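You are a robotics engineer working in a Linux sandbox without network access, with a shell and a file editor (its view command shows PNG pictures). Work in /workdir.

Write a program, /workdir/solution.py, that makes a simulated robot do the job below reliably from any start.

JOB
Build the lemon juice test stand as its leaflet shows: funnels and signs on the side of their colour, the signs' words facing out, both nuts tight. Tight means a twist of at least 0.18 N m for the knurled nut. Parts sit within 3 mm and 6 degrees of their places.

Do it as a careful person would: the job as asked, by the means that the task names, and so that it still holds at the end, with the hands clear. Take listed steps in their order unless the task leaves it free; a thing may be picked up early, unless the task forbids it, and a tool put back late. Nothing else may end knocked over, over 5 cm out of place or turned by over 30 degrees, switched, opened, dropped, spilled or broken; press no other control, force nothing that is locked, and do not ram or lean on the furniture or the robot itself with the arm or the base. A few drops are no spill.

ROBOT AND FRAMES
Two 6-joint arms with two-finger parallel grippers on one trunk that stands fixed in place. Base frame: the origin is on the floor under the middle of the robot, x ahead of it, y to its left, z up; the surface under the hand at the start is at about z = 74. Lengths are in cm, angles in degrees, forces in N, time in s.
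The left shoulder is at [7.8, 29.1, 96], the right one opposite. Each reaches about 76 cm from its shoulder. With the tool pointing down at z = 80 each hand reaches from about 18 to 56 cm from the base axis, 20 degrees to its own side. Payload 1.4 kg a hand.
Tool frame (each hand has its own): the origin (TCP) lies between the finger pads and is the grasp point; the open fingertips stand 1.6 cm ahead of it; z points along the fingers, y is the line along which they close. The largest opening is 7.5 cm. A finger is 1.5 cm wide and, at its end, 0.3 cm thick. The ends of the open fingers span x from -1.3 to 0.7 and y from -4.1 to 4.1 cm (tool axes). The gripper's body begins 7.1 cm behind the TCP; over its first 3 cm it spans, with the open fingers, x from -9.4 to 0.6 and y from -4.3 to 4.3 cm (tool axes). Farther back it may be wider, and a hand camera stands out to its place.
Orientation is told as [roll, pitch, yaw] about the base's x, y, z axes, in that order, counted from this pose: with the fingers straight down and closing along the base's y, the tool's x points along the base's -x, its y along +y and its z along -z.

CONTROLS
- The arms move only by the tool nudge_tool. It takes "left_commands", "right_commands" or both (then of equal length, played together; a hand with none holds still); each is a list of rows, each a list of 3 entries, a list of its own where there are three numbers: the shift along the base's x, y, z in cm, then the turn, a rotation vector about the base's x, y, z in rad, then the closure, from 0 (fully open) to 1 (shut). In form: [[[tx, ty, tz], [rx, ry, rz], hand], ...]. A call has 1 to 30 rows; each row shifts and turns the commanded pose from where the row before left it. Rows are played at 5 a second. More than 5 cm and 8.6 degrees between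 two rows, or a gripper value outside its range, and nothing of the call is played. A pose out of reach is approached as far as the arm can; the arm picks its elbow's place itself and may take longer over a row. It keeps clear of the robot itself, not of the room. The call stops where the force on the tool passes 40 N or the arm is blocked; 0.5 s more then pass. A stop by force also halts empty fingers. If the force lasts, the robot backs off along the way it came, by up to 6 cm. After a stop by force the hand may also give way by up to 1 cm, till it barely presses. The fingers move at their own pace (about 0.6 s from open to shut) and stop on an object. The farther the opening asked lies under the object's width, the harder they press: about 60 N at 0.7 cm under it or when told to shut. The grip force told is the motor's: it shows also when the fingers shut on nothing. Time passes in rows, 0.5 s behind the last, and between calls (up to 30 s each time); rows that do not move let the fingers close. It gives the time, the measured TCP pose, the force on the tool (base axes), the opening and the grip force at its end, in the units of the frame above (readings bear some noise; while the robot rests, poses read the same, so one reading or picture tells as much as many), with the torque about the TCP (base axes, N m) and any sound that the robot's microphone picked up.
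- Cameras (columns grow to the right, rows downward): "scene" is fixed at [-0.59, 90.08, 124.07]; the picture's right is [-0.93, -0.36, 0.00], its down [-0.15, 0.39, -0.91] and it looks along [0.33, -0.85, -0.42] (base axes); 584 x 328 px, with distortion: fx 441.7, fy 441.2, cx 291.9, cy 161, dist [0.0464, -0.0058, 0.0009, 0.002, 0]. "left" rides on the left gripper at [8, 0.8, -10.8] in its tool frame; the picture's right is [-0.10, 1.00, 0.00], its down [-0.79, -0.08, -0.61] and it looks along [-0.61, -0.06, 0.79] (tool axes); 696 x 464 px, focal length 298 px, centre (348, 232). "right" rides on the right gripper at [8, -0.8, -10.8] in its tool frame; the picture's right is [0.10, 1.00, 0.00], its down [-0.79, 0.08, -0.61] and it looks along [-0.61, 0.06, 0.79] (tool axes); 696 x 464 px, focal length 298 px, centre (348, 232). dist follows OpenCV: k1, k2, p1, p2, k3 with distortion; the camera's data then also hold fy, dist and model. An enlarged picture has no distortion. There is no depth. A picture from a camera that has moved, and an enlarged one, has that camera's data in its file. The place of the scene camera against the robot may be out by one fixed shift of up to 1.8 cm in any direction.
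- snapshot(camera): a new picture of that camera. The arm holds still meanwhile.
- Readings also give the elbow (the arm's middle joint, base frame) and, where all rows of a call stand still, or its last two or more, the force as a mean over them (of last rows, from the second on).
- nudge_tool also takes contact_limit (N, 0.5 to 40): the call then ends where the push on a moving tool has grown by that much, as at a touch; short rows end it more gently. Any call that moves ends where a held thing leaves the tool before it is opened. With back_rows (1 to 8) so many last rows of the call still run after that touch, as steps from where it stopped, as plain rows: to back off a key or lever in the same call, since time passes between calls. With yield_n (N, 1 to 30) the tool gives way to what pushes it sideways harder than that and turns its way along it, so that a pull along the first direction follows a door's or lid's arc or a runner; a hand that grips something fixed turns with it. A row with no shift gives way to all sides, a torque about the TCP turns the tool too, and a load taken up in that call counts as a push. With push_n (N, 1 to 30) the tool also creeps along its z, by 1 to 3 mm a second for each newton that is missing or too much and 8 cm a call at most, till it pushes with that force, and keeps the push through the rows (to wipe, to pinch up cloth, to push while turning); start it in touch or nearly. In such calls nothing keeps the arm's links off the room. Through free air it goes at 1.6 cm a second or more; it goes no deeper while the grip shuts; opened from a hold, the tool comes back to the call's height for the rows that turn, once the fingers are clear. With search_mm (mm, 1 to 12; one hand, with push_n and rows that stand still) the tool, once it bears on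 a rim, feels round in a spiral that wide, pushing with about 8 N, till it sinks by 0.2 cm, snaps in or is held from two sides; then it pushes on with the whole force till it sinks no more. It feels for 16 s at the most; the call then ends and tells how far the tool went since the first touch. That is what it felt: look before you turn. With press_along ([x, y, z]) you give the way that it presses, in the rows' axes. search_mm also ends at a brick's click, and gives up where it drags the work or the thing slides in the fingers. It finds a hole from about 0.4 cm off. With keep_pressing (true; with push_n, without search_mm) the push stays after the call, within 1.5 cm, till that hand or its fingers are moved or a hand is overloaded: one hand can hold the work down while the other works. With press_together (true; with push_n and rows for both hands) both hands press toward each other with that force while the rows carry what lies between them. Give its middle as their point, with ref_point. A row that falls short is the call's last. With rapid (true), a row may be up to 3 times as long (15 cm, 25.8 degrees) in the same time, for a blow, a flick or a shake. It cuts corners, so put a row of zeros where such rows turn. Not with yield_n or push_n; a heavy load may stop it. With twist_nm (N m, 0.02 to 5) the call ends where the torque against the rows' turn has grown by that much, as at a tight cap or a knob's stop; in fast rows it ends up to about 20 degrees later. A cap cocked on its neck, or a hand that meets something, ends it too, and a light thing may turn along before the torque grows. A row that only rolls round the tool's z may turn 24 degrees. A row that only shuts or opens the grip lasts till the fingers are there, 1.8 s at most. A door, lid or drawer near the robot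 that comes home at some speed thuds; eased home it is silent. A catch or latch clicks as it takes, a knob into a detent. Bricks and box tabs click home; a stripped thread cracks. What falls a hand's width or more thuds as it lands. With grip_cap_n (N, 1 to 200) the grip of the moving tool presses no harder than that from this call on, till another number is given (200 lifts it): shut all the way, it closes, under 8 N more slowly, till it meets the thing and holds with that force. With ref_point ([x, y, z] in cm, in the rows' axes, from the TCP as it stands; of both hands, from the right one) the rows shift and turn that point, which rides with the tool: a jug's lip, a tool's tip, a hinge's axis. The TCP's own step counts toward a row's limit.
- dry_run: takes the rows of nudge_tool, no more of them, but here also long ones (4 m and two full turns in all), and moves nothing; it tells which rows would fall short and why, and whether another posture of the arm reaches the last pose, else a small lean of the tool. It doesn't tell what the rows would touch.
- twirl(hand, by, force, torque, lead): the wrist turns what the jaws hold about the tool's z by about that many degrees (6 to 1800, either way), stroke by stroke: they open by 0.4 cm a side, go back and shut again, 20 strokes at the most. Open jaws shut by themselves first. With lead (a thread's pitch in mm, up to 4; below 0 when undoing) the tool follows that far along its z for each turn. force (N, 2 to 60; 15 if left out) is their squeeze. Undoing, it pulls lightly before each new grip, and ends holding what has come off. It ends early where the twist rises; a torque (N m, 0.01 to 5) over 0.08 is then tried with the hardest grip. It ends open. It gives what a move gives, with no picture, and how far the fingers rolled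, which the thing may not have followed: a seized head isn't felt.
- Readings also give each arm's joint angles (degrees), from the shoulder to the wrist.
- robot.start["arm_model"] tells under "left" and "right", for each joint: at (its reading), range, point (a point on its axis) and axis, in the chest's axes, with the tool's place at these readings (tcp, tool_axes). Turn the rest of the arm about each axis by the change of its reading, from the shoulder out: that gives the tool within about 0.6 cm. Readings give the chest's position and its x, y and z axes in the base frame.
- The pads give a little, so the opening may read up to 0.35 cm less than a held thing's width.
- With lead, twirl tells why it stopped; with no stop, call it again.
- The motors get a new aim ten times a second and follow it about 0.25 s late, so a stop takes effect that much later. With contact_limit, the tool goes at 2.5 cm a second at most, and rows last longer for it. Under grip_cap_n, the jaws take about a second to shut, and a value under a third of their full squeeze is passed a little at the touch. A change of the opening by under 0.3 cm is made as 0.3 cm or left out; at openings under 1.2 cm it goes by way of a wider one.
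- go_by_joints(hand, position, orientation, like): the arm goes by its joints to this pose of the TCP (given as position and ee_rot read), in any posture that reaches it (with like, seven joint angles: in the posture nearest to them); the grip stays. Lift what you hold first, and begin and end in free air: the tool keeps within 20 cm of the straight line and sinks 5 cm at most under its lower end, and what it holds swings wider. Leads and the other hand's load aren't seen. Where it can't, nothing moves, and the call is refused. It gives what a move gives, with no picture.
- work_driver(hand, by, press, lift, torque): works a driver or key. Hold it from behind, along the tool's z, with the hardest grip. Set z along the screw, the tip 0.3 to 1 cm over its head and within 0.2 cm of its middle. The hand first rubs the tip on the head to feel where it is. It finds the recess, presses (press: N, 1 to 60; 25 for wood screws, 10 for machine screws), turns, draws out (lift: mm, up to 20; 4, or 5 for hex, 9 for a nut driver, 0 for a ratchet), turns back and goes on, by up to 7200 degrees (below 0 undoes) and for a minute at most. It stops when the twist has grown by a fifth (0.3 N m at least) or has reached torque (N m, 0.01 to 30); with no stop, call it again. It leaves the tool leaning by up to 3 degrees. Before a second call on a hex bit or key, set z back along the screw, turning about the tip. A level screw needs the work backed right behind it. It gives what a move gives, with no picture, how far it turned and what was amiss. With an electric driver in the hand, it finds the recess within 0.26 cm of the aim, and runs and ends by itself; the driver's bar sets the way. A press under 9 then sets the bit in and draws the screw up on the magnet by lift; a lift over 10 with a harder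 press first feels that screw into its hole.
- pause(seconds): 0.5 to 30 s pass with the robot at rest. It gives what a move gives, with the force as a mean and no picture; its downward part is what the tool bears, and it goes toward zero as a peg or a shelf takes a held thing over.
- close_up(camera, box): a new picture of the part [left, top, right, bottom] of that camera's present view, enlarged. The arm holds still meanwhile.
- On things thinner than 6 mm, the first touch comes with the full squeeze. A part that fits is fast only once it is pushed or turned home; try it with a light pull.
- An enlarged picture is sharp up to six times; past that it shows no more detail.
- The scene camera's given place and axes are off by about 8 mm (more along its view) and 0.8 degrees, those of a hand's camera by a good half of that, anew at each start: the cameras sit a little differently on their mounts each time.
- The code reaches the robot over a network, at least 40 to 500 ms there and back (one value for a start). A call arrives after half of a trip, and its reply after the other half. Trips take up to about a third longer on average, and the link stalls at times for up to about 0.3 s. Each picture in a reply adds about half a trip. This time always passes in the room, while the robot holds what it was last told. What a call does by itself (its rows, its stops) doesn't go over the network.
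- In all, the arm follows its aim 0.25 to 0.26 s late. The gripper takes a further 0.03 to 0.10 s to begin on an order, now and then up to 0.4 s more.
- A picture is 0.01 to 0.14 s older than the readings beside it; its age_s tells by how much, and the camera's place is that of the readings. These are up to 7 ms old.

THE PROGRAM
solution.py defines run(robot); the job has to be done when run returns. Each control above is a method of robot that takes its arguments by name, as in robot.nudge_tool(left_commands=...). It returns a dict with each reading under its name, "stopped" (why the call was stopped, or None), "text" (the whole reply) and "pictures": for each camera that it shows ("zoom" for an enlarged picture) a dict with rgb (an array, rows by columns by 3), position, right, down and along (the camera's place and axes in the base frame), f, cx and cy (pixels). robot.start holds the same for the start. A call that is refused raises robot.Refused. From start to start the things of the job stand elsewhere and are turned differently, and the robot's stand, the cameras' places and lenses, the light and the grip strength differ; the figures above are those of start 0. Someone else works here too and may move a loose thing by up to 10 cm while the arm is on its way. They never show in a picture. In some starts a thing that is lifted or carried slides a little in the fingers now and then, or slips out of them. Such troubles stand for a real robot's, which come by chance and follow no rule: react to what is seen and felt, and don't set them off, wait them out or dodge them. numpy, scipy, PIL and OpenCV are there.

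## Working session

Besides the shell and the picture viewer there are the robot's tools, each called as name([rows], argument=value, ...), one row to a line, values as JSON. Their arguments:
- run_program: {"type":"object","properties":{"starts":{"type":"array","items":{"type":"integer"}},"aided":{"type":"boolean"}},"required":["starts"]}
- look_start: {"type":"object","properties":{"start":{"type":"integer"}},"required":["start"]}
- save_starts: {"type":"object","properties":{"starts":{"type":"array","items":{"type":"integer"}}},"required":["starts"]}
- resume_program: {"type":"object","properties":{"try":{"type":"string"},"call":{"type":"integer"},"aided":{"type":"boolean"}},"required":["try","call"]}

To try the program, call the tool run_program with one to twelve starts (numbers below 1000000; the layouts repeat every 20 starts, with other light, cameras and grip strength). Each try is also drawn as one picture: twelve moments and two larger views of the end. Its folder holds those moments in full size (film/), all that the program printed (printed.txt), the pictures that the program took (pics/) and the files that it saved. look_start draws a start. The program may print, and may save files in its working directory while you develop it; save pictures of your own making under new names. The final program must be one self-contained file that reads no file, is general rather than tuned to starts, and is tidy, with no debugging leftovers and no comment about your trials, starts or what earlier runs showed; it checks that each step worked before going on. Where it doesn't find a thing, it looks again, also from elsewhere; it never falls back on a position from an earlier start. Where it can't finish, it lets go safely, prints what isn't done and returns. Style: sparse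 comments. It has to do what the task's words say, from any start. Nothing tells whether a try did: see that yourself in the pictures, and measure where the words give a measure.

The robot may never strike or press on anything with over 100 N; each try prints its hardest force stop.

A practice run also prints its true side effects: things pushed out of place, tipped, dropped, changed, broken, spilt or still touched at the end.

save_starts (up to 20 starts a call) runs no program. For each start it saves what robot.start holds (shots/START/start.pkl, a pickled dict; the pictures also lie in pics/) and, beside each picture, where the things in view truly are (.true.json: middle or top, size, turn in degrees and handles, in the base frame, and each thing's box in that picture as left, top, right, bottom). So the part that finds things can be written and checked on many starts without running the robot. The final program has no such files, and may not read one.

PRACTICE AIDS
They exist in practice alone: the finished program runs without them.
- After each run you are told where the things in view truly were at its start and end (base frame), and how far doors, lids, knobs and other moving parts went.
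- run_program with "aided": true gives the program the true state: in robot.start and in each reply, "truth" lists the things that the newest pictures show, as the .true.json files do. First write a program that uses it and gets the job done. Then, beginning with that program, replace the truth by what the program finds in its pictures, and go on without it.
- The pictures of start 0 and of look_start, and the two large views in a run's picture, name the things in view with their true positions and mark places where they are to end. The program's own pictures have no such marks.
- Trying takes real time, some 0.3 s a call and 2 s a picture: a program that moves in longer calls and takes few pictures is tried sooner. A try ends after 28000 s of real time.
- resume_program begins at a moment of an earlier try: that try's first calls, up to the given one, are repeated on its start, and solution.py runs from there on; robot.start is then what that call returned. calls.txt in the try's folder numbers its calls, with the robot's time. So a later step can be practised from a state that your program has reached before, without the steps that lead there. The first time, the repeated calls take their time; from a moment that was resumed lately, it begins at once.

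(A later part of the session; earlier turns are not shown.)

```bash
cd /workdir && cat src/c_shapes.py src/d_vision.py
```

```text
# ---------------------------------------------------------------- shapes of the parts and of the hand

def edge(a, b, n, inset=0.1):
    """Edge samples: rows of a point and the direction of the edge there."""
    a, b = np.array(a, float), np.array(b, float)
    inset = min(inset, 0.5 / norm(b - a))
    points = a + np.linspace(inset, 1 - inset, n)[:, None] * (b - a)
    return np.hstack([points, np.tile((b - a) / norm(b - a), (n, 1))])


def frame(hx, hy, z, counts, x=0.0, y=0.0):
    c = [(x - hx, y - hy, z), (x + hx, y - hy, z), (x + hx, y + hy, z), (x - hx, y + hy, z)]
    return np.vstack([edge(c[i], c[(i + 1) % 4], counts[i % 2]) for i in range(4)])


def uprights(hx, hy, z0, z1, n, x=0.0, y=0.0):
    return np.vstack([edge((x + i * hx, y + j * hy, z0), (x + i * hx, y + j * hy, z1), n)
                      for i in (-1, 1) for j in (-1, 1)])


def circle(r, z, n, x=0.0, y=0.0):
    return np.hstack([ring(r, z, n, x, y), ring(1, 0, n)[:, [1, 0, 2]] * [-1, 1, 0]])


def grid(xs, ys, zs):
    return np.array(list(itertools.product(xs, ys, zs)), float)


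class Shape:
    """A part with its origin in the middle of its foot. flanks are round walls, as (r0, z0, r1, z1);
    spots are places that show its colour; it looks the same after a turn by period (0: any turn)."""

    def __init__(self, solids, edges, spots, flanks=(), period=0):
        self.solids, self.edges, self.spots = solids, np.vstack(edges), spots
        self.flanks, self.period = flanks, period
        corners = np.vstack([s.corners for s in solids])
        self.height, self.radius = corners[:, 2].max(), norm(corners[:, :2]).max()
        self.skin = np.vstack([s.skin(1.3) for s in solids])

    def outline(self, eye):
        found = [self.edges]
        for r0, z0, r1, z1 in self.flanks:
            c = (r0 + (r1 - r0) / (z1 - z0) * (eye[2] - z0)) / max(norm(eye[:2]), 1e-6)
            if abs(c) < 0.95:
                for a in np.arctan2(eye[1], eye[0]) + np.arccos(c) * np.array([1, -1]):
                    u = np.array([np.cos(a), np.sin(a)])
                    found.append(edge([*r0 * u, z0], [*r1 * u, z1], int(2.5 * np.hypot(z1 - z0, r1 - r0)) + 1))
        return np.vstack(found)


SLAB_TOP, SLOT_X, SLOT_Y, SOCKET_X, RING_X, ROW_Y = 2.2, 10.8, -4.2, 12.5, 5.2, 1.0
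POST_WOOD, POST_TOP, BRIDGE_TOP, FUNNEL_TOP, NUT_TOP = 11.8, 14.0, 1.2, 5.4, 1.6
CONE_PROFILE = [(2.2, 0), (2.25, 1.5), (2.05, 2.8), (1.45, 4.1), (0.5, 5.1)]


def on_leaflet(y, up):
    return 0.5 * up, y, 0.4 + 0.866 * up


def make_shapes():
    both = (-1, 1)
    slab = Shape(
        [block((-14.8, 14.8), (-6, 6), (0, SLAB_TOP))],
        [frame(14.8, 6, SLAB_TOP, (36, 14))]
        + [frame(2.86, 0.26, SLAB_TOP, (9, 1), s * SLOT_X, SLOT_Y) for s in both]
        + [frame(0.945, 0.945, SLAB_TOP, (4, 4), s * SOCKET_X, ROW_Y) for s in both]
        + [circle(r, SLAB_TOP, 28, s * RING_X, ROW_Y) for s in both for r in (2.675, 2.13)],
        grid((-13.8, -9.5, -1.5, 1.5, 9.5, 13.8), (-5.3, -2, 4.8), [SLAB_TOP]), period=360)
    bridge = Shape(
        [block((-14.2, 14.2), (-2.8, 2.8), (0, BRIDGE_TOP))],
        [frame(14.19, 2.79, z, (40, 12)) for z in (0, BRIDGE_TOP)]
        + [circle(r, BRIDGE_TOP, n, s * x, 0) for s in both for r, x, n in ((1.89, RING_X, 32), (0.355, SOCKET_X, 12))],
        grid((-13.5, -11, -8.5, -2, 0, 2, 8.5, 11, 13.5), (-2.1, 0, 2.1), [BRIDGE_TOP]), period=180)
    sign = Shape(
        [block((-2.8, 2.8), (-0.2, 0.2), (0, 4.6))],
        [frame(2.8, 0.195, 4.59, (12, 3)), uprights(2.8, 0.195, 0.1, 4.6, 14), frame(2.8, 0.19, 0.06, (12, 3))],
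        np.vstack([grid((-2.4, -1.2, 0, 1.2, 2.4), [0], (1.5, 4.3)), grid((-2.5, 2.5), [0], (2.4, 3.4))]), period=360)
    post = Shape(
        [block((-0.9, 0.9), (-0.9, 0.9), (0, POST_WOOD)), drum((0.3, POST_WOOD), (0.3, 13.85), (0.2, POST_TOP))],
        [uprights(0.895, 0.895, 0.1, POST_WOOD, 16), frame(0.895, 0.895, POST_WOOD, (4, 4)), frame(0.9, 0.9, 0.1, (5, 5)),
         circle(0.2, POST_TOP + 0.02, 8)],
        grid([0], [0], np.linspace(3.5, 11, 10)), [(0.293, POST_WOOD, 0.293, 13.85)], 90)
    glass = Shape(
        [drum((1.87, 0), (2.2, 7.6))],
        [circle(2.2, 7.6, 40), circle(1.95, 7.6, 30), circle(1.87, 0, 36)]
        + [circle(1.87 + 0.043 * z, z, 12) for z in (1.6, 2.64, 3.68, 4.72)],
        np.vstack([ring(1.2, z, 5) for z in (1.2, 3, 5, 6.8)]), [(1.87, 0, 2.2, 7.6)])
    nut = Shape(
        [drum((0.8, 0), (1.22, 0.3), (1.22, NUT_TOP))],
        [circle(1.21, NUT_TOP, 36), circle(0.341, NUT_TOP, 20), circle(1.22, 0.3, 36)],
        np.vstack([ring(0.8, NUT_TOP, 8), ring(0.6, 0.5, 4)]), [(1.26, 0.3, 1.26, NUT_TOP)])
    funnel = Shape(
        [drum((1.83, 0), (1.83, 2.34)), drum((1.83, 2.34), (4.25, 4.19), (4.25, FUNNEL_TOP)),
         block((-0.7, 0.7), (-6.1, -4.1), (4.34, 5.33))],
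        [circle(4.25, FUNNEL_TOP, 56), circle(3.935, FUNNEL_TOP, 40), circle(4.25, 4.19, 40), circle(1.83, 0, 32),
         frame(0.697, 0.95, 5.33, (4, 6), 0, -5.15), frame(0.697, 0.95, 4.34, (4, 6), 0, -5.15),
         uprights(0.697, 0, 4.34, 5.33, 2, 0, -6.1)],
        ring(3.4, 5.0, 14), [(1.83, 0, 1.83, 2.34), (1.83, 2.34, 4.25, 4.19)], 360)
    sieve = Shape(
        [drum((3.4, 0), (3.8, 1)), drum((4.3, 1.0), (4.3, 1.3)), block((-0.66, 0.66), (-0.66, 0.66), (1, 3.0))],
        [circle(4.3, 1.3, 56), circle(3.54, 1.3, 40), circle(4.3, 1.0, 30), frame(0.503, 0.503, 3.2, (4, 4)),
         frame(0.664, 0.664, 3.0, (3, 3)), uprights(0.664, 0.664, 1.3, 3.0, 6)],
        np.vstack([ring(3.9, 1.3, 12), ring(1.8, 0.5, 6)]), period=90)
    cone = Shape(
        [drum(*CONE_PROFILE, (0.1, 5.4))], [circle(2.2, 0, 48)],
        np.vstack([ring(1.6, 1, 6), ring(1.3, 3, 6), ring(0.3, 4.6, 2)]),
        [(*a, *b) for a, b in zip(CONE_PROFILE, CONE_PROFILE[1:])])
    rack = Shape(
        [block((-8.5, 8.5), (-5, 5), (0, 2.4))], [frame(8.5, 5, 2.4, (20, 12)), frame(8.5, 5, 0, (20, 12))],
        grid([0], [0], [2.4]), period=360)
    board = [on_leaflet(y, up) for y, up in ((-21, 0), (21, 0), (21, 29.7), (-21, 29.7))]
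    leaflet = Shape(
        [Solid(board + [(x, y, 0) for x in (0, 17) for y in (-21, 21)])],
        [edge(board[i - 1], board[i], 30, 0.03) for i in range(4)], None, period=360)
    return dict(leaflet=leaflet, slab=slab, bridge=bridge, sign=sign, post=post, glass=glass, nut=nut,
                funnel=funnel, sieve=sieve, cone=cone, rack=rack)


def joined(*placed):
    """One shape out of several, given as (kind, offset)."""
    solids = [Solid(s.corners + offset) for kind, offset in placed for s in SHAPES[kind].solids]
    return Shape(solids, [SHAPES[kind].edges + np.r_[offset, 0, 0, 0] for kind, offset in placed], None, period=360)


SHAPES = make_shapes()
SHAPES["frame"] = joined(("slab", np.zeros(3)), *(("post", np.array([s * SOCKET_X, ROW_Y, SLAB_TOP - 1.6])) for s in (-1, 1)))


def finger_back(z):
    return -0.67 - 0.95 * (1.6 - z)


def finger_thickness(z):
    return np.interp(z, (-7.1, -6, -1, 1.6), (2.4, 2.2, 0.6, 0.25))


def finger_solid(z0, z1, s):
    return Solid([(x, s * y, z) for z in (z0, z1) for x in (finger_back(z), 0.6) for y in (0, finger_thickness(z))])


FINGERS = {s: [finger_solid(1.6, -1, s), finger_solid(-1, -7.1, s)] for s in (-1, 1)}
PALM = block((-9.4, 0.8), (-5.5, 5.5), (-13, -7))
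WRIST = block((-8.4, -0.4), (-4, 4), (-24, -13))
CAMERA = Solid(np.vstack([grid((7, 10.2), (-2.4, 2.4), (-13.2, -10)), grid([0], (-1.6, 1.6), (-16.5, -14.3))]))


def hand_solids(T, opening):
    return [(PALM, T), (WRIST, T)] + [(f, T @ shift(y=s * opening / 2)) for s in (-1, 1) for f in FINGERS[s]]


def finger_edges(opening):
    """The outline of both fingertips as the hand's own camera sees it."""
    found = []
    for s in (-1, 1):
        y = s * (opening / 2 + 0.12)
        found += [edge((finger_back(1.6), y, 1.6), (finger_back(-2), y, -2), 14),
                  edge((finger_back(1.6), y, 1.6), (0.6, y, 1.6), 6, 0.2),
                  edge((0.6, y, 1.6), (0.6, y + s * 0.25, 1.6), 4, 0.35),
                  edge((0.6, y + s * 0.25, 1.6), (0.6, y + s * 0.6, -1), 12)]
    return np.vstack(found)


def hand_balls(side, opening):
    """Balls (x, y, z, radius, 1 for the fingers' ends) that fill the hand and its camera."""
    balls = []
    for z in (1.5, 0.7, -0.2, -1.2, -2.4, -3.8, -5.3):
        half = finger_thickness(z) / 2
        for x in np.linspace(0.6 - half, finger_back(z) + half, 2 if z > 1 else 3 if z > -2 else 4):
            balls += [(x, s * (opening / 2 + half), z, half, z > -2) for s in (-1, 1)]
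    balls += [(x, y, z, 1.6, 0) for x in (-7.8, -5.5, -3.2, -0.9) for y in (-4.2, -1.4, 1.4, 4.2) for z in (-8.7, -11.2)]
    balls += [(-4.4, 0, z, 4, 0) for z in (-13.5, -17)]
    balls += [(8.6, 0.8 * side, -11.6, 1.8, 0)] + [(8.6 - d, 0.8 * side, -11.6 - 0.45 * d, 0.9, 0) for d in (2, 4, 6, 8)]
    return np.array(balls)


class Part:
    def __init__(self, kind, pose, colour=None):
        self.kind, self.pose, self.colour = kind, pose, colour or kind
        self.shape = SHAPES[kind]
        self.name = f"{colour} {kind}" if colour else kind
        self.done = self.keyed = False
        self.setbacks = []

    def solids(self, pose=None):
        return [(s, self.pose if pose is None else pose) for s in self.shape.solids]


# ---------------------------------------------------------------- fitting shapes to pictures

def sample(image, uv):
    uv = np.asarray(uv, np.float32)
    flat = uv.reshape(-1, 2)
    padded = np.resize(flat, (-(-len(flat) // 1000), 1000, 2))
    out = cv2.remap(image, padded, None, cv2.INTER_LINEAR, borderMode=cv2.BORDER_REPLICATE)
    return out.reshape((-1,) + image.shape[2:])[:len(flat)].reshape(uv.shape[:-1] + image.shape[2:])


class Eye:
    """A hand's camera at some pose."""
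    f, centre, size = 298.0, np.array([347.5, 231.5]), np.array([696, 464])

    def __init__(self, pose):
        self.set_pose(pose)

    def set_pose(self, pose):
        self.pose, self.inverse, self.eye = pose, inv(pose), pose[:3, 3]

    def project(self, points):
        p = apply(self.inverse, points)
        return p[..., :2] / np.maximum(p[..., 2:], 0.5) * self.f + self.centre

    def inside(self, uv, border=3):
        return ((uv > border) & (uv < self.size - 1 - border)).all(-1)

    def sees(self, points, solids, slack=-0.15):
        seen = np.ones(len(points), bool)
        for solid, T in solids:
            back = inv(T)
            seen &= ~solid.hides(apply(back, self.eye), apply(back, points), -slack)
        return seen

    def scale(self, point):
        return self.f / norm(point - self.eye)


class View(Eye):
    """A picture of a hand's camera, with the place it was taken from."""

    def __init__(self, picture, arm, hands):
        super().__init__(arm.tool @ arm.camera_mount())
        self.rgb, self.size = picture["rgb"], np.array(picture["rgb"].shape[1::-1])
        self.f, self.centre = picture["f"], np.array([picture["cx"], picture["cy"]]) - 0.5
        self.arm, self.posture, self.hands = arm, arm.q, hands

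    def smooth(self):
        return cv2.GaussianBlur(self.rgb.astype(np.float32), (0, 0), 0.7)


class Fit:
    """Finds the pose at which a shape's edges lie on the edges in some views.

    The pose may depart from the guess by spread @ z, with z of unit variance.
    """

    def __init__(self, shape, guess, spread, views, others=(), search=True):
        self.shape, self.guess, self.views = shape, guess, views
        self.spread = np.diag(spread) if np.ndim(spread) == 1 else spread
        self.blockers = [list(others) + v.hands for v in views]
        self.images = [v.smooth() for v in views]
        starts = [(np.zeros(6), 2)] + [(z, 0) for z in (self.search() if search else [])]
        self.match, self.weakest, self.z, self.count, self.doubt = max(
            (self.refine(*start) for start in starts), key=lambda fit: fit[0] + 0.5 * fit[1] - 0.003 * fit[2] @ fit[2])
        self.pose = self.pose_at(self.z)
        self.good = self.weakest > 0.33 and self.count > 15

    def pose_at(self, z):
        return moved(self.guess, z @ self.spread.T)

    def samples(self, T):
        """For each view, the visible edge samples in the shape's frame."""
        found = []
        for view, blockers in zip(self.views, self.blockers):
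            eye = apply(inv(T), view.eye)
            E = self.shape.outline(eye)
            for solid in self.shape.solids:
                E = E[~solid.hides(eye, E[:, :3], -0.04)]
            P = apply(T, E[:, :3])
            found.append(E[view.inside(view.project(P), 5) & view.sees(P, blockers, -0.1)])
        return found

    @staticmethod
    def across(view, T, E):
        u = view.project(apply(T, E[:, :3]))
        t = view.project(apply(T, E[:, :3] + 0.01 * E[:, 3:])) - u
        t /= norm(t)[..., None] + 1e-12
        return u, t[..., ::-1] * [1, -1]

    def search(self):
        rng = np.random.default_rng(0)
        sets = [(v, E[::len(E) // 70 + 1]) for v, E in zip(self.views, self.samples(self.guess)) if len(E) > 8]
        if not sets:
            return []
        maps = [self.edge_maps(v) for v, _ in sets]
        zs = np.vstack([np.zeros(6), rng.normal(size=(2500, 6)) * 1.15])
        for blur, keep in ((2.6, 40), (1.6, 12), (0.9, 1)):
            poses, score = self.pose_at(zs), 0
            for (view, E), (zoom, layers) in zip(sets, maps):
                u, n = self.across(view, poses, E)
                layer = np.round(np.arctan2(n[..., 1], n[..., 0]) * 8 / np.pi).astype(int) % 8
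                soft = cv2.GaussianBlur(cv2.dilate(layers, np.ones((3, 3)), iterations=int(blur)), (0, 0), blur)
                pixel = np.clip(np.round((u + 0.5) * zoom - 0.5), 0, np.array(soft.shape[1::-1]) - 1).astype(int)
                score = score + soft[pixel[..., 1], pixel[..., 0], layer].sum(1)
            score = score / sum(len(E) for _, E in sets) - 0.003 * (zs ** 2).sum(1)
            best = zs[np.argsort(-score)[:keep]]
            jitter = min(0.4, 0.09 * blur / np.abs(self.spread[:3]).max())
            zs = np.vstack([best, best[rng.integers(keep, size=1200)] + rng.normal(size=(1200, 6)) * jitter])
        return best

    def edge_maps(self, view):
        zoom = min(1.0, 10 / view.scale(self.guess[:3, 3]))
        image = cv2.resize(view.smooth(), None, fx=zoom, fy=zoom, interpolation=cv2.INTER_AREA)
        gy, gx = np.gradient(np.log(image + 15), axis=(0, 1))
        xx, xy, yy = (gx * gx).sum(-1), (gx * gy).sum(-1), (gy * gy).sum(-1)
        strength, way = np.sqrt(xx + yy), np.arctan2(2 * xy, xx - yy)
        facing = np.maximum(np.cos(way[..., None] - np.arange(8, dtype=np.float32) * np.float32(np.pi / 4)), 0)
        return zoom, (strength ** 2 / (strength ** 2 + 0.06 ** 2))[..., None] * facing

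    def nearest_edges(self, image, u, n, reach):
        s = np.arange(-reach - 1, reach + 1.01, 0.5)
        along = n[:, ::-1] * [1, -1]
        line = sum(sample(image, (u + k * along)[:, None] + s[:, None] * n[:, None]) for k in (-2, -0.7, 0.7, 2)) / 4
        step = norm(line[:, 2:] - line[:, :-2])
        contrast = step / (norm(line[:, 1:-1]) + 25)
        s, rows = s[1:-1], np.arange(len(u))
        peak = (step[:, 1:-1] >= step[:, :-2]) & (step[:, 1:-1] >= step[:, 2:])
        worth = np.sqrt(contrast[:, 1:-1]) * np.exp(-(s[1:-1] / reach) ** 2) * peak
        i = worth.argmax(1) + 1
        a, b, c = step[rows, i - 1], step[rows, i], step[rows, i + 1]
        offset = s[i] + 0.25 * np.clip((a - c) / np.minimum(a - 2 * b + c, -1e-6), -1, 1)
        strength = contrast[rows, i] * (worth.max(1) > 0)
        return offset, strength ** 2 / (strength ** 2 + 0.02 ** 2)

    def refine(self, z, skip):
        """From a start near the answer: the share of edges that match, their number, z and its doubt."""
        for width in (0.3, 0.22, 0.15, 0.1, 0.07, 0.07)[skip:]:
            poses = self.pose_at(z + np.vstack([np.zeros(6), 1e-3 * np.eye(6)]))
            rows = []
            for view, image, E in zip(self.views, self.images, self.samples(poses[0])):
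                if len(E):
                    u, n = self.across(view, poses, E)
                    scale = view.scale(poses[0, :3, 3])
                    reach = max(width * scale, 1.5 + 8 * width)
                    offset, weight = self.nearest_edges(image, u[0], n[0], reach)
                    slope = ((u[1:] - u[0]) * n[0]).sum(-1).T / 1e-3
                    noise = np.hypot(0.5, 0.015 * scale)
                    rows.append(np.column_stack([slope / noise, offset / noise, weight, np.full(len(E), reach / noise / 4)]))
            if not rows:
                return 0.0, 0.0, z, 0, np.full(6, np.inf)
            rows = np.vstack(rows)
            A, b, weight, soft = rows[:, :6], rows[:, 6], rows[:, 7], rows[:, 8]
            dz = np.zeros(6)
            for _ in range(5):
                w = 0.3 * weight / (1 + ((b - A @ dz) / soft) ** 2)
                H = A.T @ (A * w[:, None]) + np.eye(6)
                dz = np.linalg.solve(H, A.T @ (w * b) - z)
            z = z + dz
        hits = weight * np.exp(-0.5 * ((b - A @ dz) / 1.5) ** 2)
        weakest = eigh(A.T @ (A * hits[:, None]) + 10 * np.eye(6), A.T @ A + 10 * np.eye(6))[0][0]
        return hits.mean(), weakest, z, len(rows), np.sqrt(np.diag(self.spread @ np.linalg.inv(H) @ self.spread.T))


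def spread_in(frame_pose, pose, sigmas):
    """A spread given along the axes of, and about the origin of, another frame."""
    R, arm = frame_pose[:3, :3], pose[:3, 3] - frame_pose[:3, 3]
    L = np.zeros((6, 6))
    L[:3, :3], L[3:, 3:] = R, R
    L[:3, 3:] = np.radians(np.cross(R.T, arm).T)
    return L * sigmas
```

```bash
cd /workdir && cat src/e_room.py src/f_calib.py src/g_find.py
```

```text
# ---------------------------------------------------------------- keeping clear of things

BODY = [(block((-30, 16.6), (-42, 42), (60, 88)), np.eye(4)), (drum((4, 60), (4, 140)), np.eye(4))]
BODY += [(drum((6.5, 60), (6.5, 100)), shift(6, y)) for y in (-30, 30)]
LINK_SIZES = [5.5, 4.2, 4.0, 4.0, 4.0, 4.2, 4.5]
TIP_ALLOWANCE = 0.8
TRAVEL_GAP = 2.5


class Room:
    """What is known to stand where, and ways for an arm through it."""

    def __init__(self, robot):
        self.robot = robot
        self.arms = left, right = [Arm(robot, "left"), Arm(robot, "right")]
        left.mate, right.mate = right, left
        self.parts = []
        self.fixtures = [(block((18, 100), (-70, 70), (60, 89)), np.eye(4))]

    def holder(self, part):
        return next((arm for arm in self.arms if arm.load and arm.load[0] is part), None)

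    def solids(self, without=()):
        return [s for p in self.parts if p not in without and not self.holder(p) for s in p.solids()]

    @staticmethod
    def balls(arm, q, opening, load=None):
        elbow, pitch, wrist, tool = (shift(*arm.errors[6:9]) @ T for T in chain(arm.side, q + arm.errors[:6]))
        hand = hand_balls(arm.side, opening)
        centres = [elbow[:, None, :3, 3], apply(pitch, grid([0], [0], (0, -7, -14, -21))), wrist[:, None, :3, 3],
                   apply(elbow, [[0, 0, -8]]), apply(tool, hand[:, :3])]
        radii = [LINK_SIZES, hand[:, 3] - TIP_ALLOWANCE * hand[:, 4]]
        if load:
            part, held = load
            centres.append(apply(tool @ held, part.shape.skin))
            radii.append(np.zeros(len(part.shape.skin)))
        return np.concatenate(centres, 1), np.concatenate(radii)

    def clearance(self, arm, q, opening, load=None, without=(), partner=False):
        """For each posture the least gap to anything, counted up to 4 cm."""
        centres, radii = self.balls(arm, np.atleast_2d(q), opening, load)
        gap = np.minimum(centres[..., 2] - TABLE - radii, 4)
        radii = np.broadcast_to(radii, gap.shape)
        for solid, T in self.solids(without) + self.fixtures + BODY:
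            near = norm(centres - apply(T, solid.middle)) < solid.radius + radii + 4
            if near.any():
                gap[near] = np.minimum(gap[near], solid.distance(apply(inv(T), centres[near])) - radii[near])
        gap = gap.min(1)
        if partner:
            mate = arm.mate
            there, sizes = self.balls(mate, mate.q[None], mate.opening, mate.load)
            mine, theirs = (np.r_[:len(LINK_SIZES), len(LINK_SIZES):n:3] for n in (centres.shape[1], len(sizes)))
            apart = norm(centres[:, mine, None] - there[0, theirs]) - radii[:, mine, None] - sizes[theirs]
            gap = np.minimum(gap, apart.min((1, 2)) - 2)
        return gap

    def lifted(self, arm, q, height):
        """The posture about so much higher, drawn back as far as reach demands."""
        T = arm.tool_at(q)
        back = np.radians(q[0])
        ways = arm.joints(shift(*-np.outer([np.cos(back), np.sin(back)], np.arange(0, 20, 2)), height) @ T)
        good = leeway(ways) > 1
        return ways[good.argmax()] if good.any() else None

    def route(self, arm, goal):
        def gaps(q):
            return self.clearance(arm, q, arm.opening, arm.load, partner=True)

        def detours():
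            heights = (3, 6, 10, 15, 21)
            ups = [[[]] + [[q] for q in (self.lifted(arm, end, h) for h in heights) if q is not None]
                   for end in (arm.q, goal)]
            plain = [(a, b) for a in ups[0] for b in ups[1]]
            yield sorted((a + b for a, b in plain), key=length)
            rng = np.random.default_rng(1)
            places = shift(*rng.uniform([24, -10, 94], [46, 42, 112], (400, 3)).T * [[1], [arm.side], [1]])
            vias = arm.joints(places @ pointing(rng.uniform(-60, 60, 400), rng.uniform(0, 45, 400)))
            vias = vias[leeway(vias) > 2]
            vias = vias[gaps(vias) > TRAVEL_GAP]
            picks = [plain[i] for i in rng.integers(len(plain), size=len(vias))]
            yield sorted((a + [via] + b for via, (a, b) in zip(vias, picks)), key=length)

        def length(vias):
            return np.abs(np.diff([arm.q, *vias, goal], axis=0)).max(1).sum()

        ends = gaps(np.array([arm.q, goal]))
        for group in detours():
            for vias in group:
                corners = np.array([arm.q, *vias, goal])
                q = np.vstack([np.linspace(a, b, int(np.abs(b - a).max() / 2) + 2) for a, b in zip(corners, corners[1:])])
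                s = np.r_[0, np.cumsum(norm(np.diff(arm.tool_at(q)[:, :3, 3], axis=0)))]
                need = np.minimum(np.minimum(ends[0] + 0.2 * s, ends[1] + 0.2 * (s[-1] - s)), TRAVEL_GAP) - 0.3
                if (gaps(q[::4]) > need[::4]).all() and (gaps(q) > need).all():
                    return corners[1:]
        raise NoWay("no free way for the arm")

    def travel(self, arm, goal):
        if not np.isfinite(goal).all():
            raise NoWay("a pose is out of reach")
        if np.abs(goal - arm.q).max() > 0.5:
            reply = arm.follow(self.route(arm, goal), 2.4 if arm.load else 3.0)
            if reply["stopped"] or np.abs(goal - arm.q).max() > 5:
                raise Trouble(reply["stopped"] or "the arm did not get there")

    def park(self, arm):
        goal = arm.joints(shift(27, 37 * arm.side, 105) @ pointing(0, 5))
        if np.abs(goal - arm.q).max() > 4:
            self.travel(arm, goal)

    def look(self, arm, points=None):
        """A picture; with points, an enlarged one of the region they span."""
        hands = [s for a in self.arms for s in hand_solids(a.tool, a.width)]
        box = None
        if points is not None:
            seen = apply(inv(arm.tool @ arm.camera_mount()), points)
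            uv = seen[:, :2] / np.maximum(seen[:, 2:], 1) * 298 + [348, 232]
            half = np.clip((np.ptp(uv, axis=0) / [1.5, 1]).max() / 2 + 12, 42, 232) * np.array([1.5, 1])
            middle = np.clip((uv.min(0) + uv.max(0)) / 2, half, [696, 464] - half)
            if half[1] < 200:
                box = [int(round(v)) for v in (*(middle - half), *(middle + half))]
        if box is None:
            return View(self.robot.snapshot(camera=arm.name)["pictures"][arm.name], arm, hands)
        return View(self.robot.close_up(camera=arm.name, box=box)["pictures"]["zoom"], arm, hands)

    def viewpoints(self, arm, point, distances, count=1500, tilts=(-8, 48), partner=False):
        """Free postures whose camera has the point in the clear upper part of its picture."""
        rng = np.random.default_rng(0)
        bearing = np.degrees(np.arctan2(point[1] - 30 * arm.side, point[0] - 6))
        R = pointing(bearing + rng.uniform(-65, 65, count), rng.uniform(*tilts, count))
        R = R @ turn(X, rng.uniform(-15, 15, count))
        ray = turn(Y, rng.uniform(-14, 14, count)) @ turn(X, rng.uniform(17, 25, count))
        seen = (R @ arm.camera_mount() @ ray @ shift(z=rng.uniform(*distances, count)))[:, :3, 3]
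        q = arm.joints(shift(*(point - seen).T) @ R)
        q = q[(leeway(q) > 3) & (np.abs(q[:, 0]) < 85) & (q[:, 1] > -40)]
        return q[self.clearance(arm, q, arm.opening, arm.load, partner=partner) > TRAVEL_GAP] if len(q) else q


# ---------------------------------------------------------------- calibration on the slab

ERROR_SIZES = np.array([2.0] * 6 + [0.7] * 3 + [0.4] * 3 + [0.5] * 3)


def from_above(view, image, z, xs, ys):
    """The image as it lies on the level z, rows along x, and where that is in plain view."""
    points = np.stack(np.broadcast_arrays(xs[:, None], ys[None, :], z), -1)
    uv = view.project(points)
    return sample(image, uv), view.inside(uv) & (apply(view.inverse, points)[..., 2] > 5)


def chroma(rgb):
    log = np.log(rgb.astype(np.float32) + 8)
    return np.stack([log[..., 0] - log[..., 1], log[..., 2] - log[..., 1], log[..., 1]], -1)


def slab_in(view):
    """The slab as one view shows it, found by its red and its blue ring."""
    cell = 0.3
    xs, ys = np.arange(22, 85, cell), np.arange(-35, 40, cell)
    tint, seen = from_above(view, chroma(view.smooth()), TABLE + SLAB_TOP, xs, ys)
    r = cell * np.hypot(*np.mgrid[-14:15, -14:15])
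    band, around = np.abs(r - 2.4) < 0.4, (r < 1.4) | ((r > 3.3) & (r < 4))
    kernel = (band / band.sum() - around / around.sum()).astype(np.float32)
    peaks = []
    for strength in (tint[..., 0], tint[..., 1] - tint[..., 0]):
        score = cv2.filter2D(strength, -1, kernel) * ndimage.binary_erosion(seen, iterations=8)
        i, j = np.nonzero((score == ndimage.maximum_filter(score, 13)) & (score > 0.08))
        peaks.append([(score[a, b], np.array([xs[a], ys[b]])) for a, b in zip(i, j)])
    pairs = [(min(s, t), red, blue) for (s, red), (t, blue) in itertools.product(*peaks)
             if abs(norm(red - blue) - 2 * RING_X) < 1.6]
    for _, red, blue in sorted(pairs, key=lambda pair: -pair[0])[:3]:
        yaw = np.degrees(np.arctan2(*(red - blue)[::-1]))
        guess = standing(*(red + blue) / 2, TABLE, yaw) @ shift(y=-ROW_Y)
        sight = guess[:3, 3] - view.eye
        spread = np.diag([0.25, 0.25, 0.25, 2.5, 2.5, 1.5])
        spread[:3, 2] = sight * 0.05
        fit = Fit(SHAPES["slab"], guess, spread, [view])
        if fit.match > 0.55 and fit.count > 170:
            return fit
    return None


def fingers_in(views):
    """The tool's pose in its camera, from the fingertips in the mean of several pictures."""
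    first = views[0]
    arm = first.arm
    picture = dict(rgb=np.mean([v.rgb for v in views], 0), f=first.f, cx=first.centre[0] + 0.5, cy=first.centre[1] + 0.5)
    view = View(picture, arm, [])
    view.set_pose(arm.mount)
    shape = Shape([PALM], [finger_edges(FULL_OPENING)], None)
    fit = Fit(shape, np.eye(4), spread_in(arm.mount, np.eye(4), ERROR_SIZES[9:]), [view])
    return inv(arm.mount) @ fit.pose if fit.match > 0.5 else None


def calibrate(arms, sightings, fingers):
    """Sets the arms' errors so that all sightings agree on one level slab, and returns its pose."""
    def slab_by(view, seen, errors):
        return view.arm.tool_at(view.posture, errors) @ view.arm.camera_mount(errors) @ seen

    def residuals(x):
        errors = dict(zip(arms, x[3:].reshape(2, 15)))
        slab = standing(x[0], x[1], TABLE, x[2])
        found = np.array([slab_by(view, seen, errors[view.arm]) for view, seen in sightings])
        out = [(step_to(slab, found) / [0.08, 0.08, 0.08, 0.3, 0.3, 0.15]).ravel()]
        for arm in arms:
            out.append(errors[arm] / ERROR_SIZES)
            if fingers.get(arm) is not None:
                tips = shift(z=1.0)
                out.append(step_to(tips, arm.camera_mount(errors[arm]) @ fingers[arm] @ tips) / [0.03, 0.03, 0.03, 1, 1.5, 0.3])
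        return np.concatenate(out)

    first = slab_by(*sightings[0], sightings[0][0].arm.errors)
    x = np.r_[first[:2, 3], yaw_of(first), arms[0].errors, arms[1].errors]
    x = least_squares(residuals, least_squares(residuals, x).x, loss="soft_l1", f_scale=2).x
    for arm, errors in zip(arms, x[3:].reshape(2, 15)):
        arm.errors = errors
    return standing(x[0], x[1], TABLE, x[2])


def telling_postures(room, arm, slab, count):
    """Views of the slab that tell most about the arm's errors, in a short order."""
    q = room.viewpoints(arm, apply(slab, [0, 0, SLAB_TOP]), (30, 56), 6000)
    q = q[(np.abs(q[:, 0]) < 65) & (q[:, 1] > -15)]
    cameras = arm.tool_at(q) @ arm.camera_mount()
    ends = apply(inv(cameras) @ slab, grid((-14.8, 14.8), (-6, 6), [SLAB_TOP]))
    uv = ends[..., :2] / ends[..., 2:]
    good = (np.abs(uv) < [1.05, 0.7]).all((1, 2)) & (uv[..., 1].max(1) < -0.05) & (uv[..., 1].min(1) > -0.68)
    good &= cameras[:, 2, 3] - TABLE > 0.5 * norm(cameras[:, :3, 3] - slab[:3, 3])
    q, seen = q[good], inv(cameras[good]) @ slab
    if not len(q):
        return []
    slopes = [step_to(slab, arm.tool_at(q, e) @ arm.camera_mount(e) @ seen) for e in arm.errors + np.diag(ERROR_SIZES) / 10]
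    J = np.stack(slopes, -1) * 10 / np.array([0.08, 0.08, 0.08, 0.3, 0.3, 0.15])[:, None]
    gains, known, chosen = np.swapaxes(J, 1, 2) @ J, np.eye(15), []
    for _ in range(count):
        best = np.linalg.slogdet(known + gains)[1].argmax()
        known = known + gains[best]
        gains[np.abs(q - q[best]).max(1) < 12] = 0
        chosen.append(q[best])
    return sorted(chosen, key=lambda posture: posture[5])


# ---------------------------------------------------------------- finding things by colour

ANY = 9.0
# Ranges of log red/green, log blue/green and log green, each less that of the table's wood.
COLOURS = dict(
    table=((-0.05, 0.07), (-0.12, 0.07), (-ANY, ANY)),
    red=((0.35, ANY), (-0.15, ANY), (-ANY, ANY)),
    blue=((-ANY, -0.3), (0.45, ANY), (-ANY, ANY)),
    cone=((-ANY, -0.03), (-ANY, -0.4), (-ANY, ANY)),
    nut=((-0.12, 0.45), (-ANY, -0.14), (-ANY, ANY)),
    bridge=((0.03, 0.26), (0.02, 0.28), (-1.3, -0.15)),
    post=((0.08, 0.32), (-0.12, 0.24), (-ANY, -0.5)),
    sieve=((-0.27, -0.1), (0.2, 0.45), (-0.9, ANY)),
    slab=((-0.27, -0.1), (0.2, 0.45), (-0.9, ANY)),
    glass=((-0.24, -0.025), (0.05, 0.4), (-0.8, ANY)))
RACK_SIGNS, RACK_POSTS = (4.4, -3.15, 1.4), (3.6, 2.65, 0.4)


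def likeness(tint, colour):
    low, high = np.array(COLOURS[colour], np.float32).T
    return np.clip(0.5 + (np.minimum(tint - low, high - tint) / np.float32([0.03, 0.04, 0.2])).min(-1), 0, 1)


def wood_of(views):
    points = grid(np.arange(36, 62, 1.5), np.arange(-42, 52, 1.5), [TABLE])
    tints = []
    for view in views:
        uv = view.project(points)
        tints.append(chroma(sample(view.rgb, uv[view.inside(uv) & view.sees(points, view.hands, 0.5)])))
    return np.median(np.vstack(tints), 0)


def uncovered(view, solids, area=None):
    """1 where the picture shows none of the solids, none of the hands and nothing beyond the area."""
    mask = np.ones(view.rgb.shape[:2], np.uint8)
    if area:
        v, u = np.indices(mask.shape)
        rays = np.dstack([u - view.centre[0], v - view.centre[1], np.full(u.shape, view.f)]) @ view.pose[:3, :3].T
        x, y, _ = (view.eye + rays * (TABLE - view.eye[2]) / np.minimum(rays[..., 2:], -1)).transpose(2, 0, 1)
        mask[(x < area[0]) | (x > area[1]) | (y < area[2]) | (y > area[3])] = 0
    for solid, T in view.hands + solids:
        corners = apply(T, solid.corners)
        if apply(view.inverse, corners)[:, 2].max() > 1:
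            cv2.fillConvexPoly(mask, cv2.convexHull(view.project(corners).round().astype(np.int32)), 0)
    mask[[0, -1]] = mask[:, [0, -1]] = 0
    return cv2.erode(mask, np.ones((5, 5))).astype(np.float32)


class Poll:
    """Asks the views that have a point in sight whether they see a colour there."""

    def __init__(self, views, colour, solids, area=None):
        self.views, self.maps = views, []
        for view in views:
            mask = uncovered(view, solids, area)
            self.maps.append(np.dstack([likeness(chroma(view.smooth()) - view.arm.wood, colour) * mask, mask]))

    def __call__(self, points):
        """The share of the views that do, and the number of views."""
        both = sum(sample(m, np.clip(v.project(points), -9, 999)) for v, m in zip(self.views, self.maps))
        return both[..., 0] / (both[..., 1] + 0.05), both[..., 1]

    def share(self, points):
        share, seen = self(points)
        return (share * seen).sum() / seen.sum() if seen.sum() >= 3 else np.nan


def peaks(poll, spots, area, solids, count, apart):
    """The likeliest places (score, x, y) in an area for a thing with these spots of colour."""
    xs, ys = np.arange(area[0], area[1], 0.5), np.arange(area[2], area[3], 0.5)
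    cells = grid(xs, ys, [TABLE])
    likely = poll(cells[:, None] + spots[::len(spots) // 3 + 1])[0].mean(1) > 0.15
    score = np.zeros(len(cells))
    if likely.any():
        share, seen = poll(cells[likely, None] + spots)
        score[likely] = (share.mean(1) - 0.5 * share.std(1)) * (seen.mean(1) > 0.7)
    for solid, T in solids:
        score[solid.distance(apply(inv(T), cells + [0, 0, 1])) < 0.6] = 0
    score = ndimage.gaussian_filter(score.reshape(len(xs), len(ys)), 1).ravel()
    found = []
    for _ in range(count):
        near = norm(cells - cells[score.argmax()]) < apart
        top = np.maximum(score - 0.85 * score.max(), 0) * near + 1e-12
        found.append((score.max(), *(top @ cells[:, :2] / top.sum())))
        score[near] = 0
    return found


def best_views(views, shape, pose, solids, count):
    def worth(view):
        points = apply(pose, shape.edges[::3, :3])
        seen = view.inside(view.project(points)) & view.sees(points, view.hands + solids)
        return seen.mean() ** 3 * view.scale(pose[:3, 3])
    return sorted(views, key=worth, reverse=True)[:count]


def tab_yaw(poll, pose):
    yaws = np.arange(0, 360, 3.0)
    tab = grid((-0.4, 0.4), (-5.0, -5.8), [4.9])
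    share, body = (poll(apply(standing(*pose[:3, 3], yaws), tab * [wide, 1, 1]))[0] for wide in (1, 4))
    return yaws[ndimage.gaussian_filter1d(share.mean(1) - 0.4 * body.mean(1), 1.5, mode="wrap").argmax()]


def find_bridge(views, area, solids):
    xs, ys = np.arange(area[0], area[1], 0.4), np.arange(area[2], area[3], 0.4)
    cells = grid(xs, ys, [TABLE + BRIDGE_TOP])
    share, _ = Poll(views, "bridge", solids)(cells)
    labels, count = ndimage.label(ndimage.binary_opening(share.reshape(len(xs), len(ys)) > 0.5, iterations=2))
    labels, _ = ndimage.label(ndimage.binary_dilation(labels, iterations=5))
    inside = labels.ravel() * (share > 0.5)
    if not count or np.bincount(inside)[1:].max() < 300:
        return None
    points = cells[inside == np.bincount(inside)[1:].argmax() + 1, :2]
    middle, size, angle = cv2.minAreaRect(points.astype(np.float32))
    guess = standing(*middle, TABLE, angle + 90 * (size[1] > size[0]))
    fit = Fit(SHAPES["bridge"], guess, [0.5, 0.5, 0.05, 0, 0, 2], best_views(views, SHAPES["bridge"], guess, solids, 3), solids)
    return fit.pose if fit.match > 0.25 else None


def find_rack(views, area, solids):
    spots = grid([0], (-1.5, 0, 1.5), (3.0, 5.6))
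    found = [peaks(Poll(views, colour, solids), spots, area, solids, 3, 5) for colour in ("red", "blue")]
    best = None
    for red, blue in itertools.product(*found):
        between = np.subtract(blue[1:], red[1:])
        if min(red[0], blue[0]) > 0.15 and abs(norm(between) - 2 * RACK_SIGNS[0]) < 2.5:
            guess = standing(*np.add(red[1:], blue[1:]) / 2, TABLE, np.degrees(np.arctan2(*between[::-1])))
            guess = guess @ shift(y=-RACK_SIGNS[1])
            shape = joined(("rack", np.zeros(3)), *((kind, T[:3, 3]) for kind, _, T in rack_seats()))
            fit = Fit(shape, guess, [0.6, 0.8, 0.05, 0, 0, 5], best_views(views, shape, guess, solids, 4), solids)
            if fit.match > (best.match if best else 0.2):
                best = fit
    return best and best.pose


def rack_seats():
    return [(kind, colour, shift(s * x, y, z))
            for kind, colours, (x, y, z) in (("sign", ("red", "blue"), RACK_SIGNS), ("post", (None, None), RACK_POSTS))
            for s, colour in zip((-1, 1), colours)]


def find_table(views):
    """The table's bounds: front, back, right and left."""
    xs, ys = np.arange(10, 115, 0.5), np.arange(-80, 85, 0.5)
    share, _ = Poll(views, "table", [])(grid(xs, ys, [TABLE]))
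    wood = ndimage.binary_opening(share.reshape(len(xs), len(ys)) > 0.45, iterations=2)
    rows, columns = xs[wood.sum(1) > 50], ys[wood.sum(0) > 30]
    return rows.min(), rows.max(), columns.min(), columns.max()


def find_leaflet(views, slab):
    """The leaflet's stand, found by its white lower edge on the wood."""
    solids = Part("slab", slab).solids()
    paper, wood = Poll(views, "slab", solids), Poll(views, "table", solids)
    rim = [(y, 0.6) for y in range(-20, 21, 4)] + [(y, up) for y in (-20.3, 20.3) for up in (3, 6)]
    beside = [(y, -0.7) for y in range(-20, 21, 4)] + [(y, up) for y in (-22, 22) for up in (0.5, 2, 4)]
    rim, beside = (np.array([on_leaflet(*place) for place in places]) for places in (rim, beside))
    best = grid(slab[0, 3] + np.arange(6, 32), slab[1, 3] + np.arange(-24, 25, 2), np.arange(-24, 25, 4))
    for _ in range(2):
        poses = standing(best[:, 0], best[:, 1], TABLE, best[:, 2])
        score = paper(apply(poses, rim))[0].mean(1) + wood(apply(poses, beside))[0].mean(1)
        best = best[score.argmax()] + grid(np.arange(-1, 1.1, 0.25), np.arange(-3, 3.1, 0.5), np.arange(-4, 5))
    guess, shape = poses[score.argmax()], SHAPES["leaflet"]
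    say('leaflet', score.max()) #dev
    return Fit(shape, guess, [0.4, 0.7, 0.1, 0, 0.7, 1], best_views(views, shape, guess, solids, 4), solids).pose


def find_loose(views, part, area, table, solids, count=1):
    """Poses at which upright parts like this one stand on the table."""
    shape, poses = part.shape, []
    poll = Poll(views, part.colour, solids, table if part.kind == "glass" else None)
    for score, x, y in peaks(poll, shape.spots, area, solids, count + 2, 1.6 * shape.radius):
        guess = standing(x, y)
        if part.kind == "funnel":
            guess = standing(x, y, TABLE, tab_yaw(poll, guess))
        spread = [0.35, 0.35, 0.03, 0, 0, 4 * (part.kind == "funnel")]
        fit = Fit(shape, guess, spread, best_views(views, shape, guess, solids, 3), solids)
        say('      cand', part.name, round(score, 2), round(fit.match, 2), round(fit.weakest, 2), fit.count, fit.pose[:2, 3]) #dev
        if score > 0.35 and fit.match > 0.27 and score + fit.match > 0.85:
            poses.append((score + fit.match, fit.pose))
    return [pose for _, pose in sorted(poses, key=lambda found: -found[0])[:count]]
```

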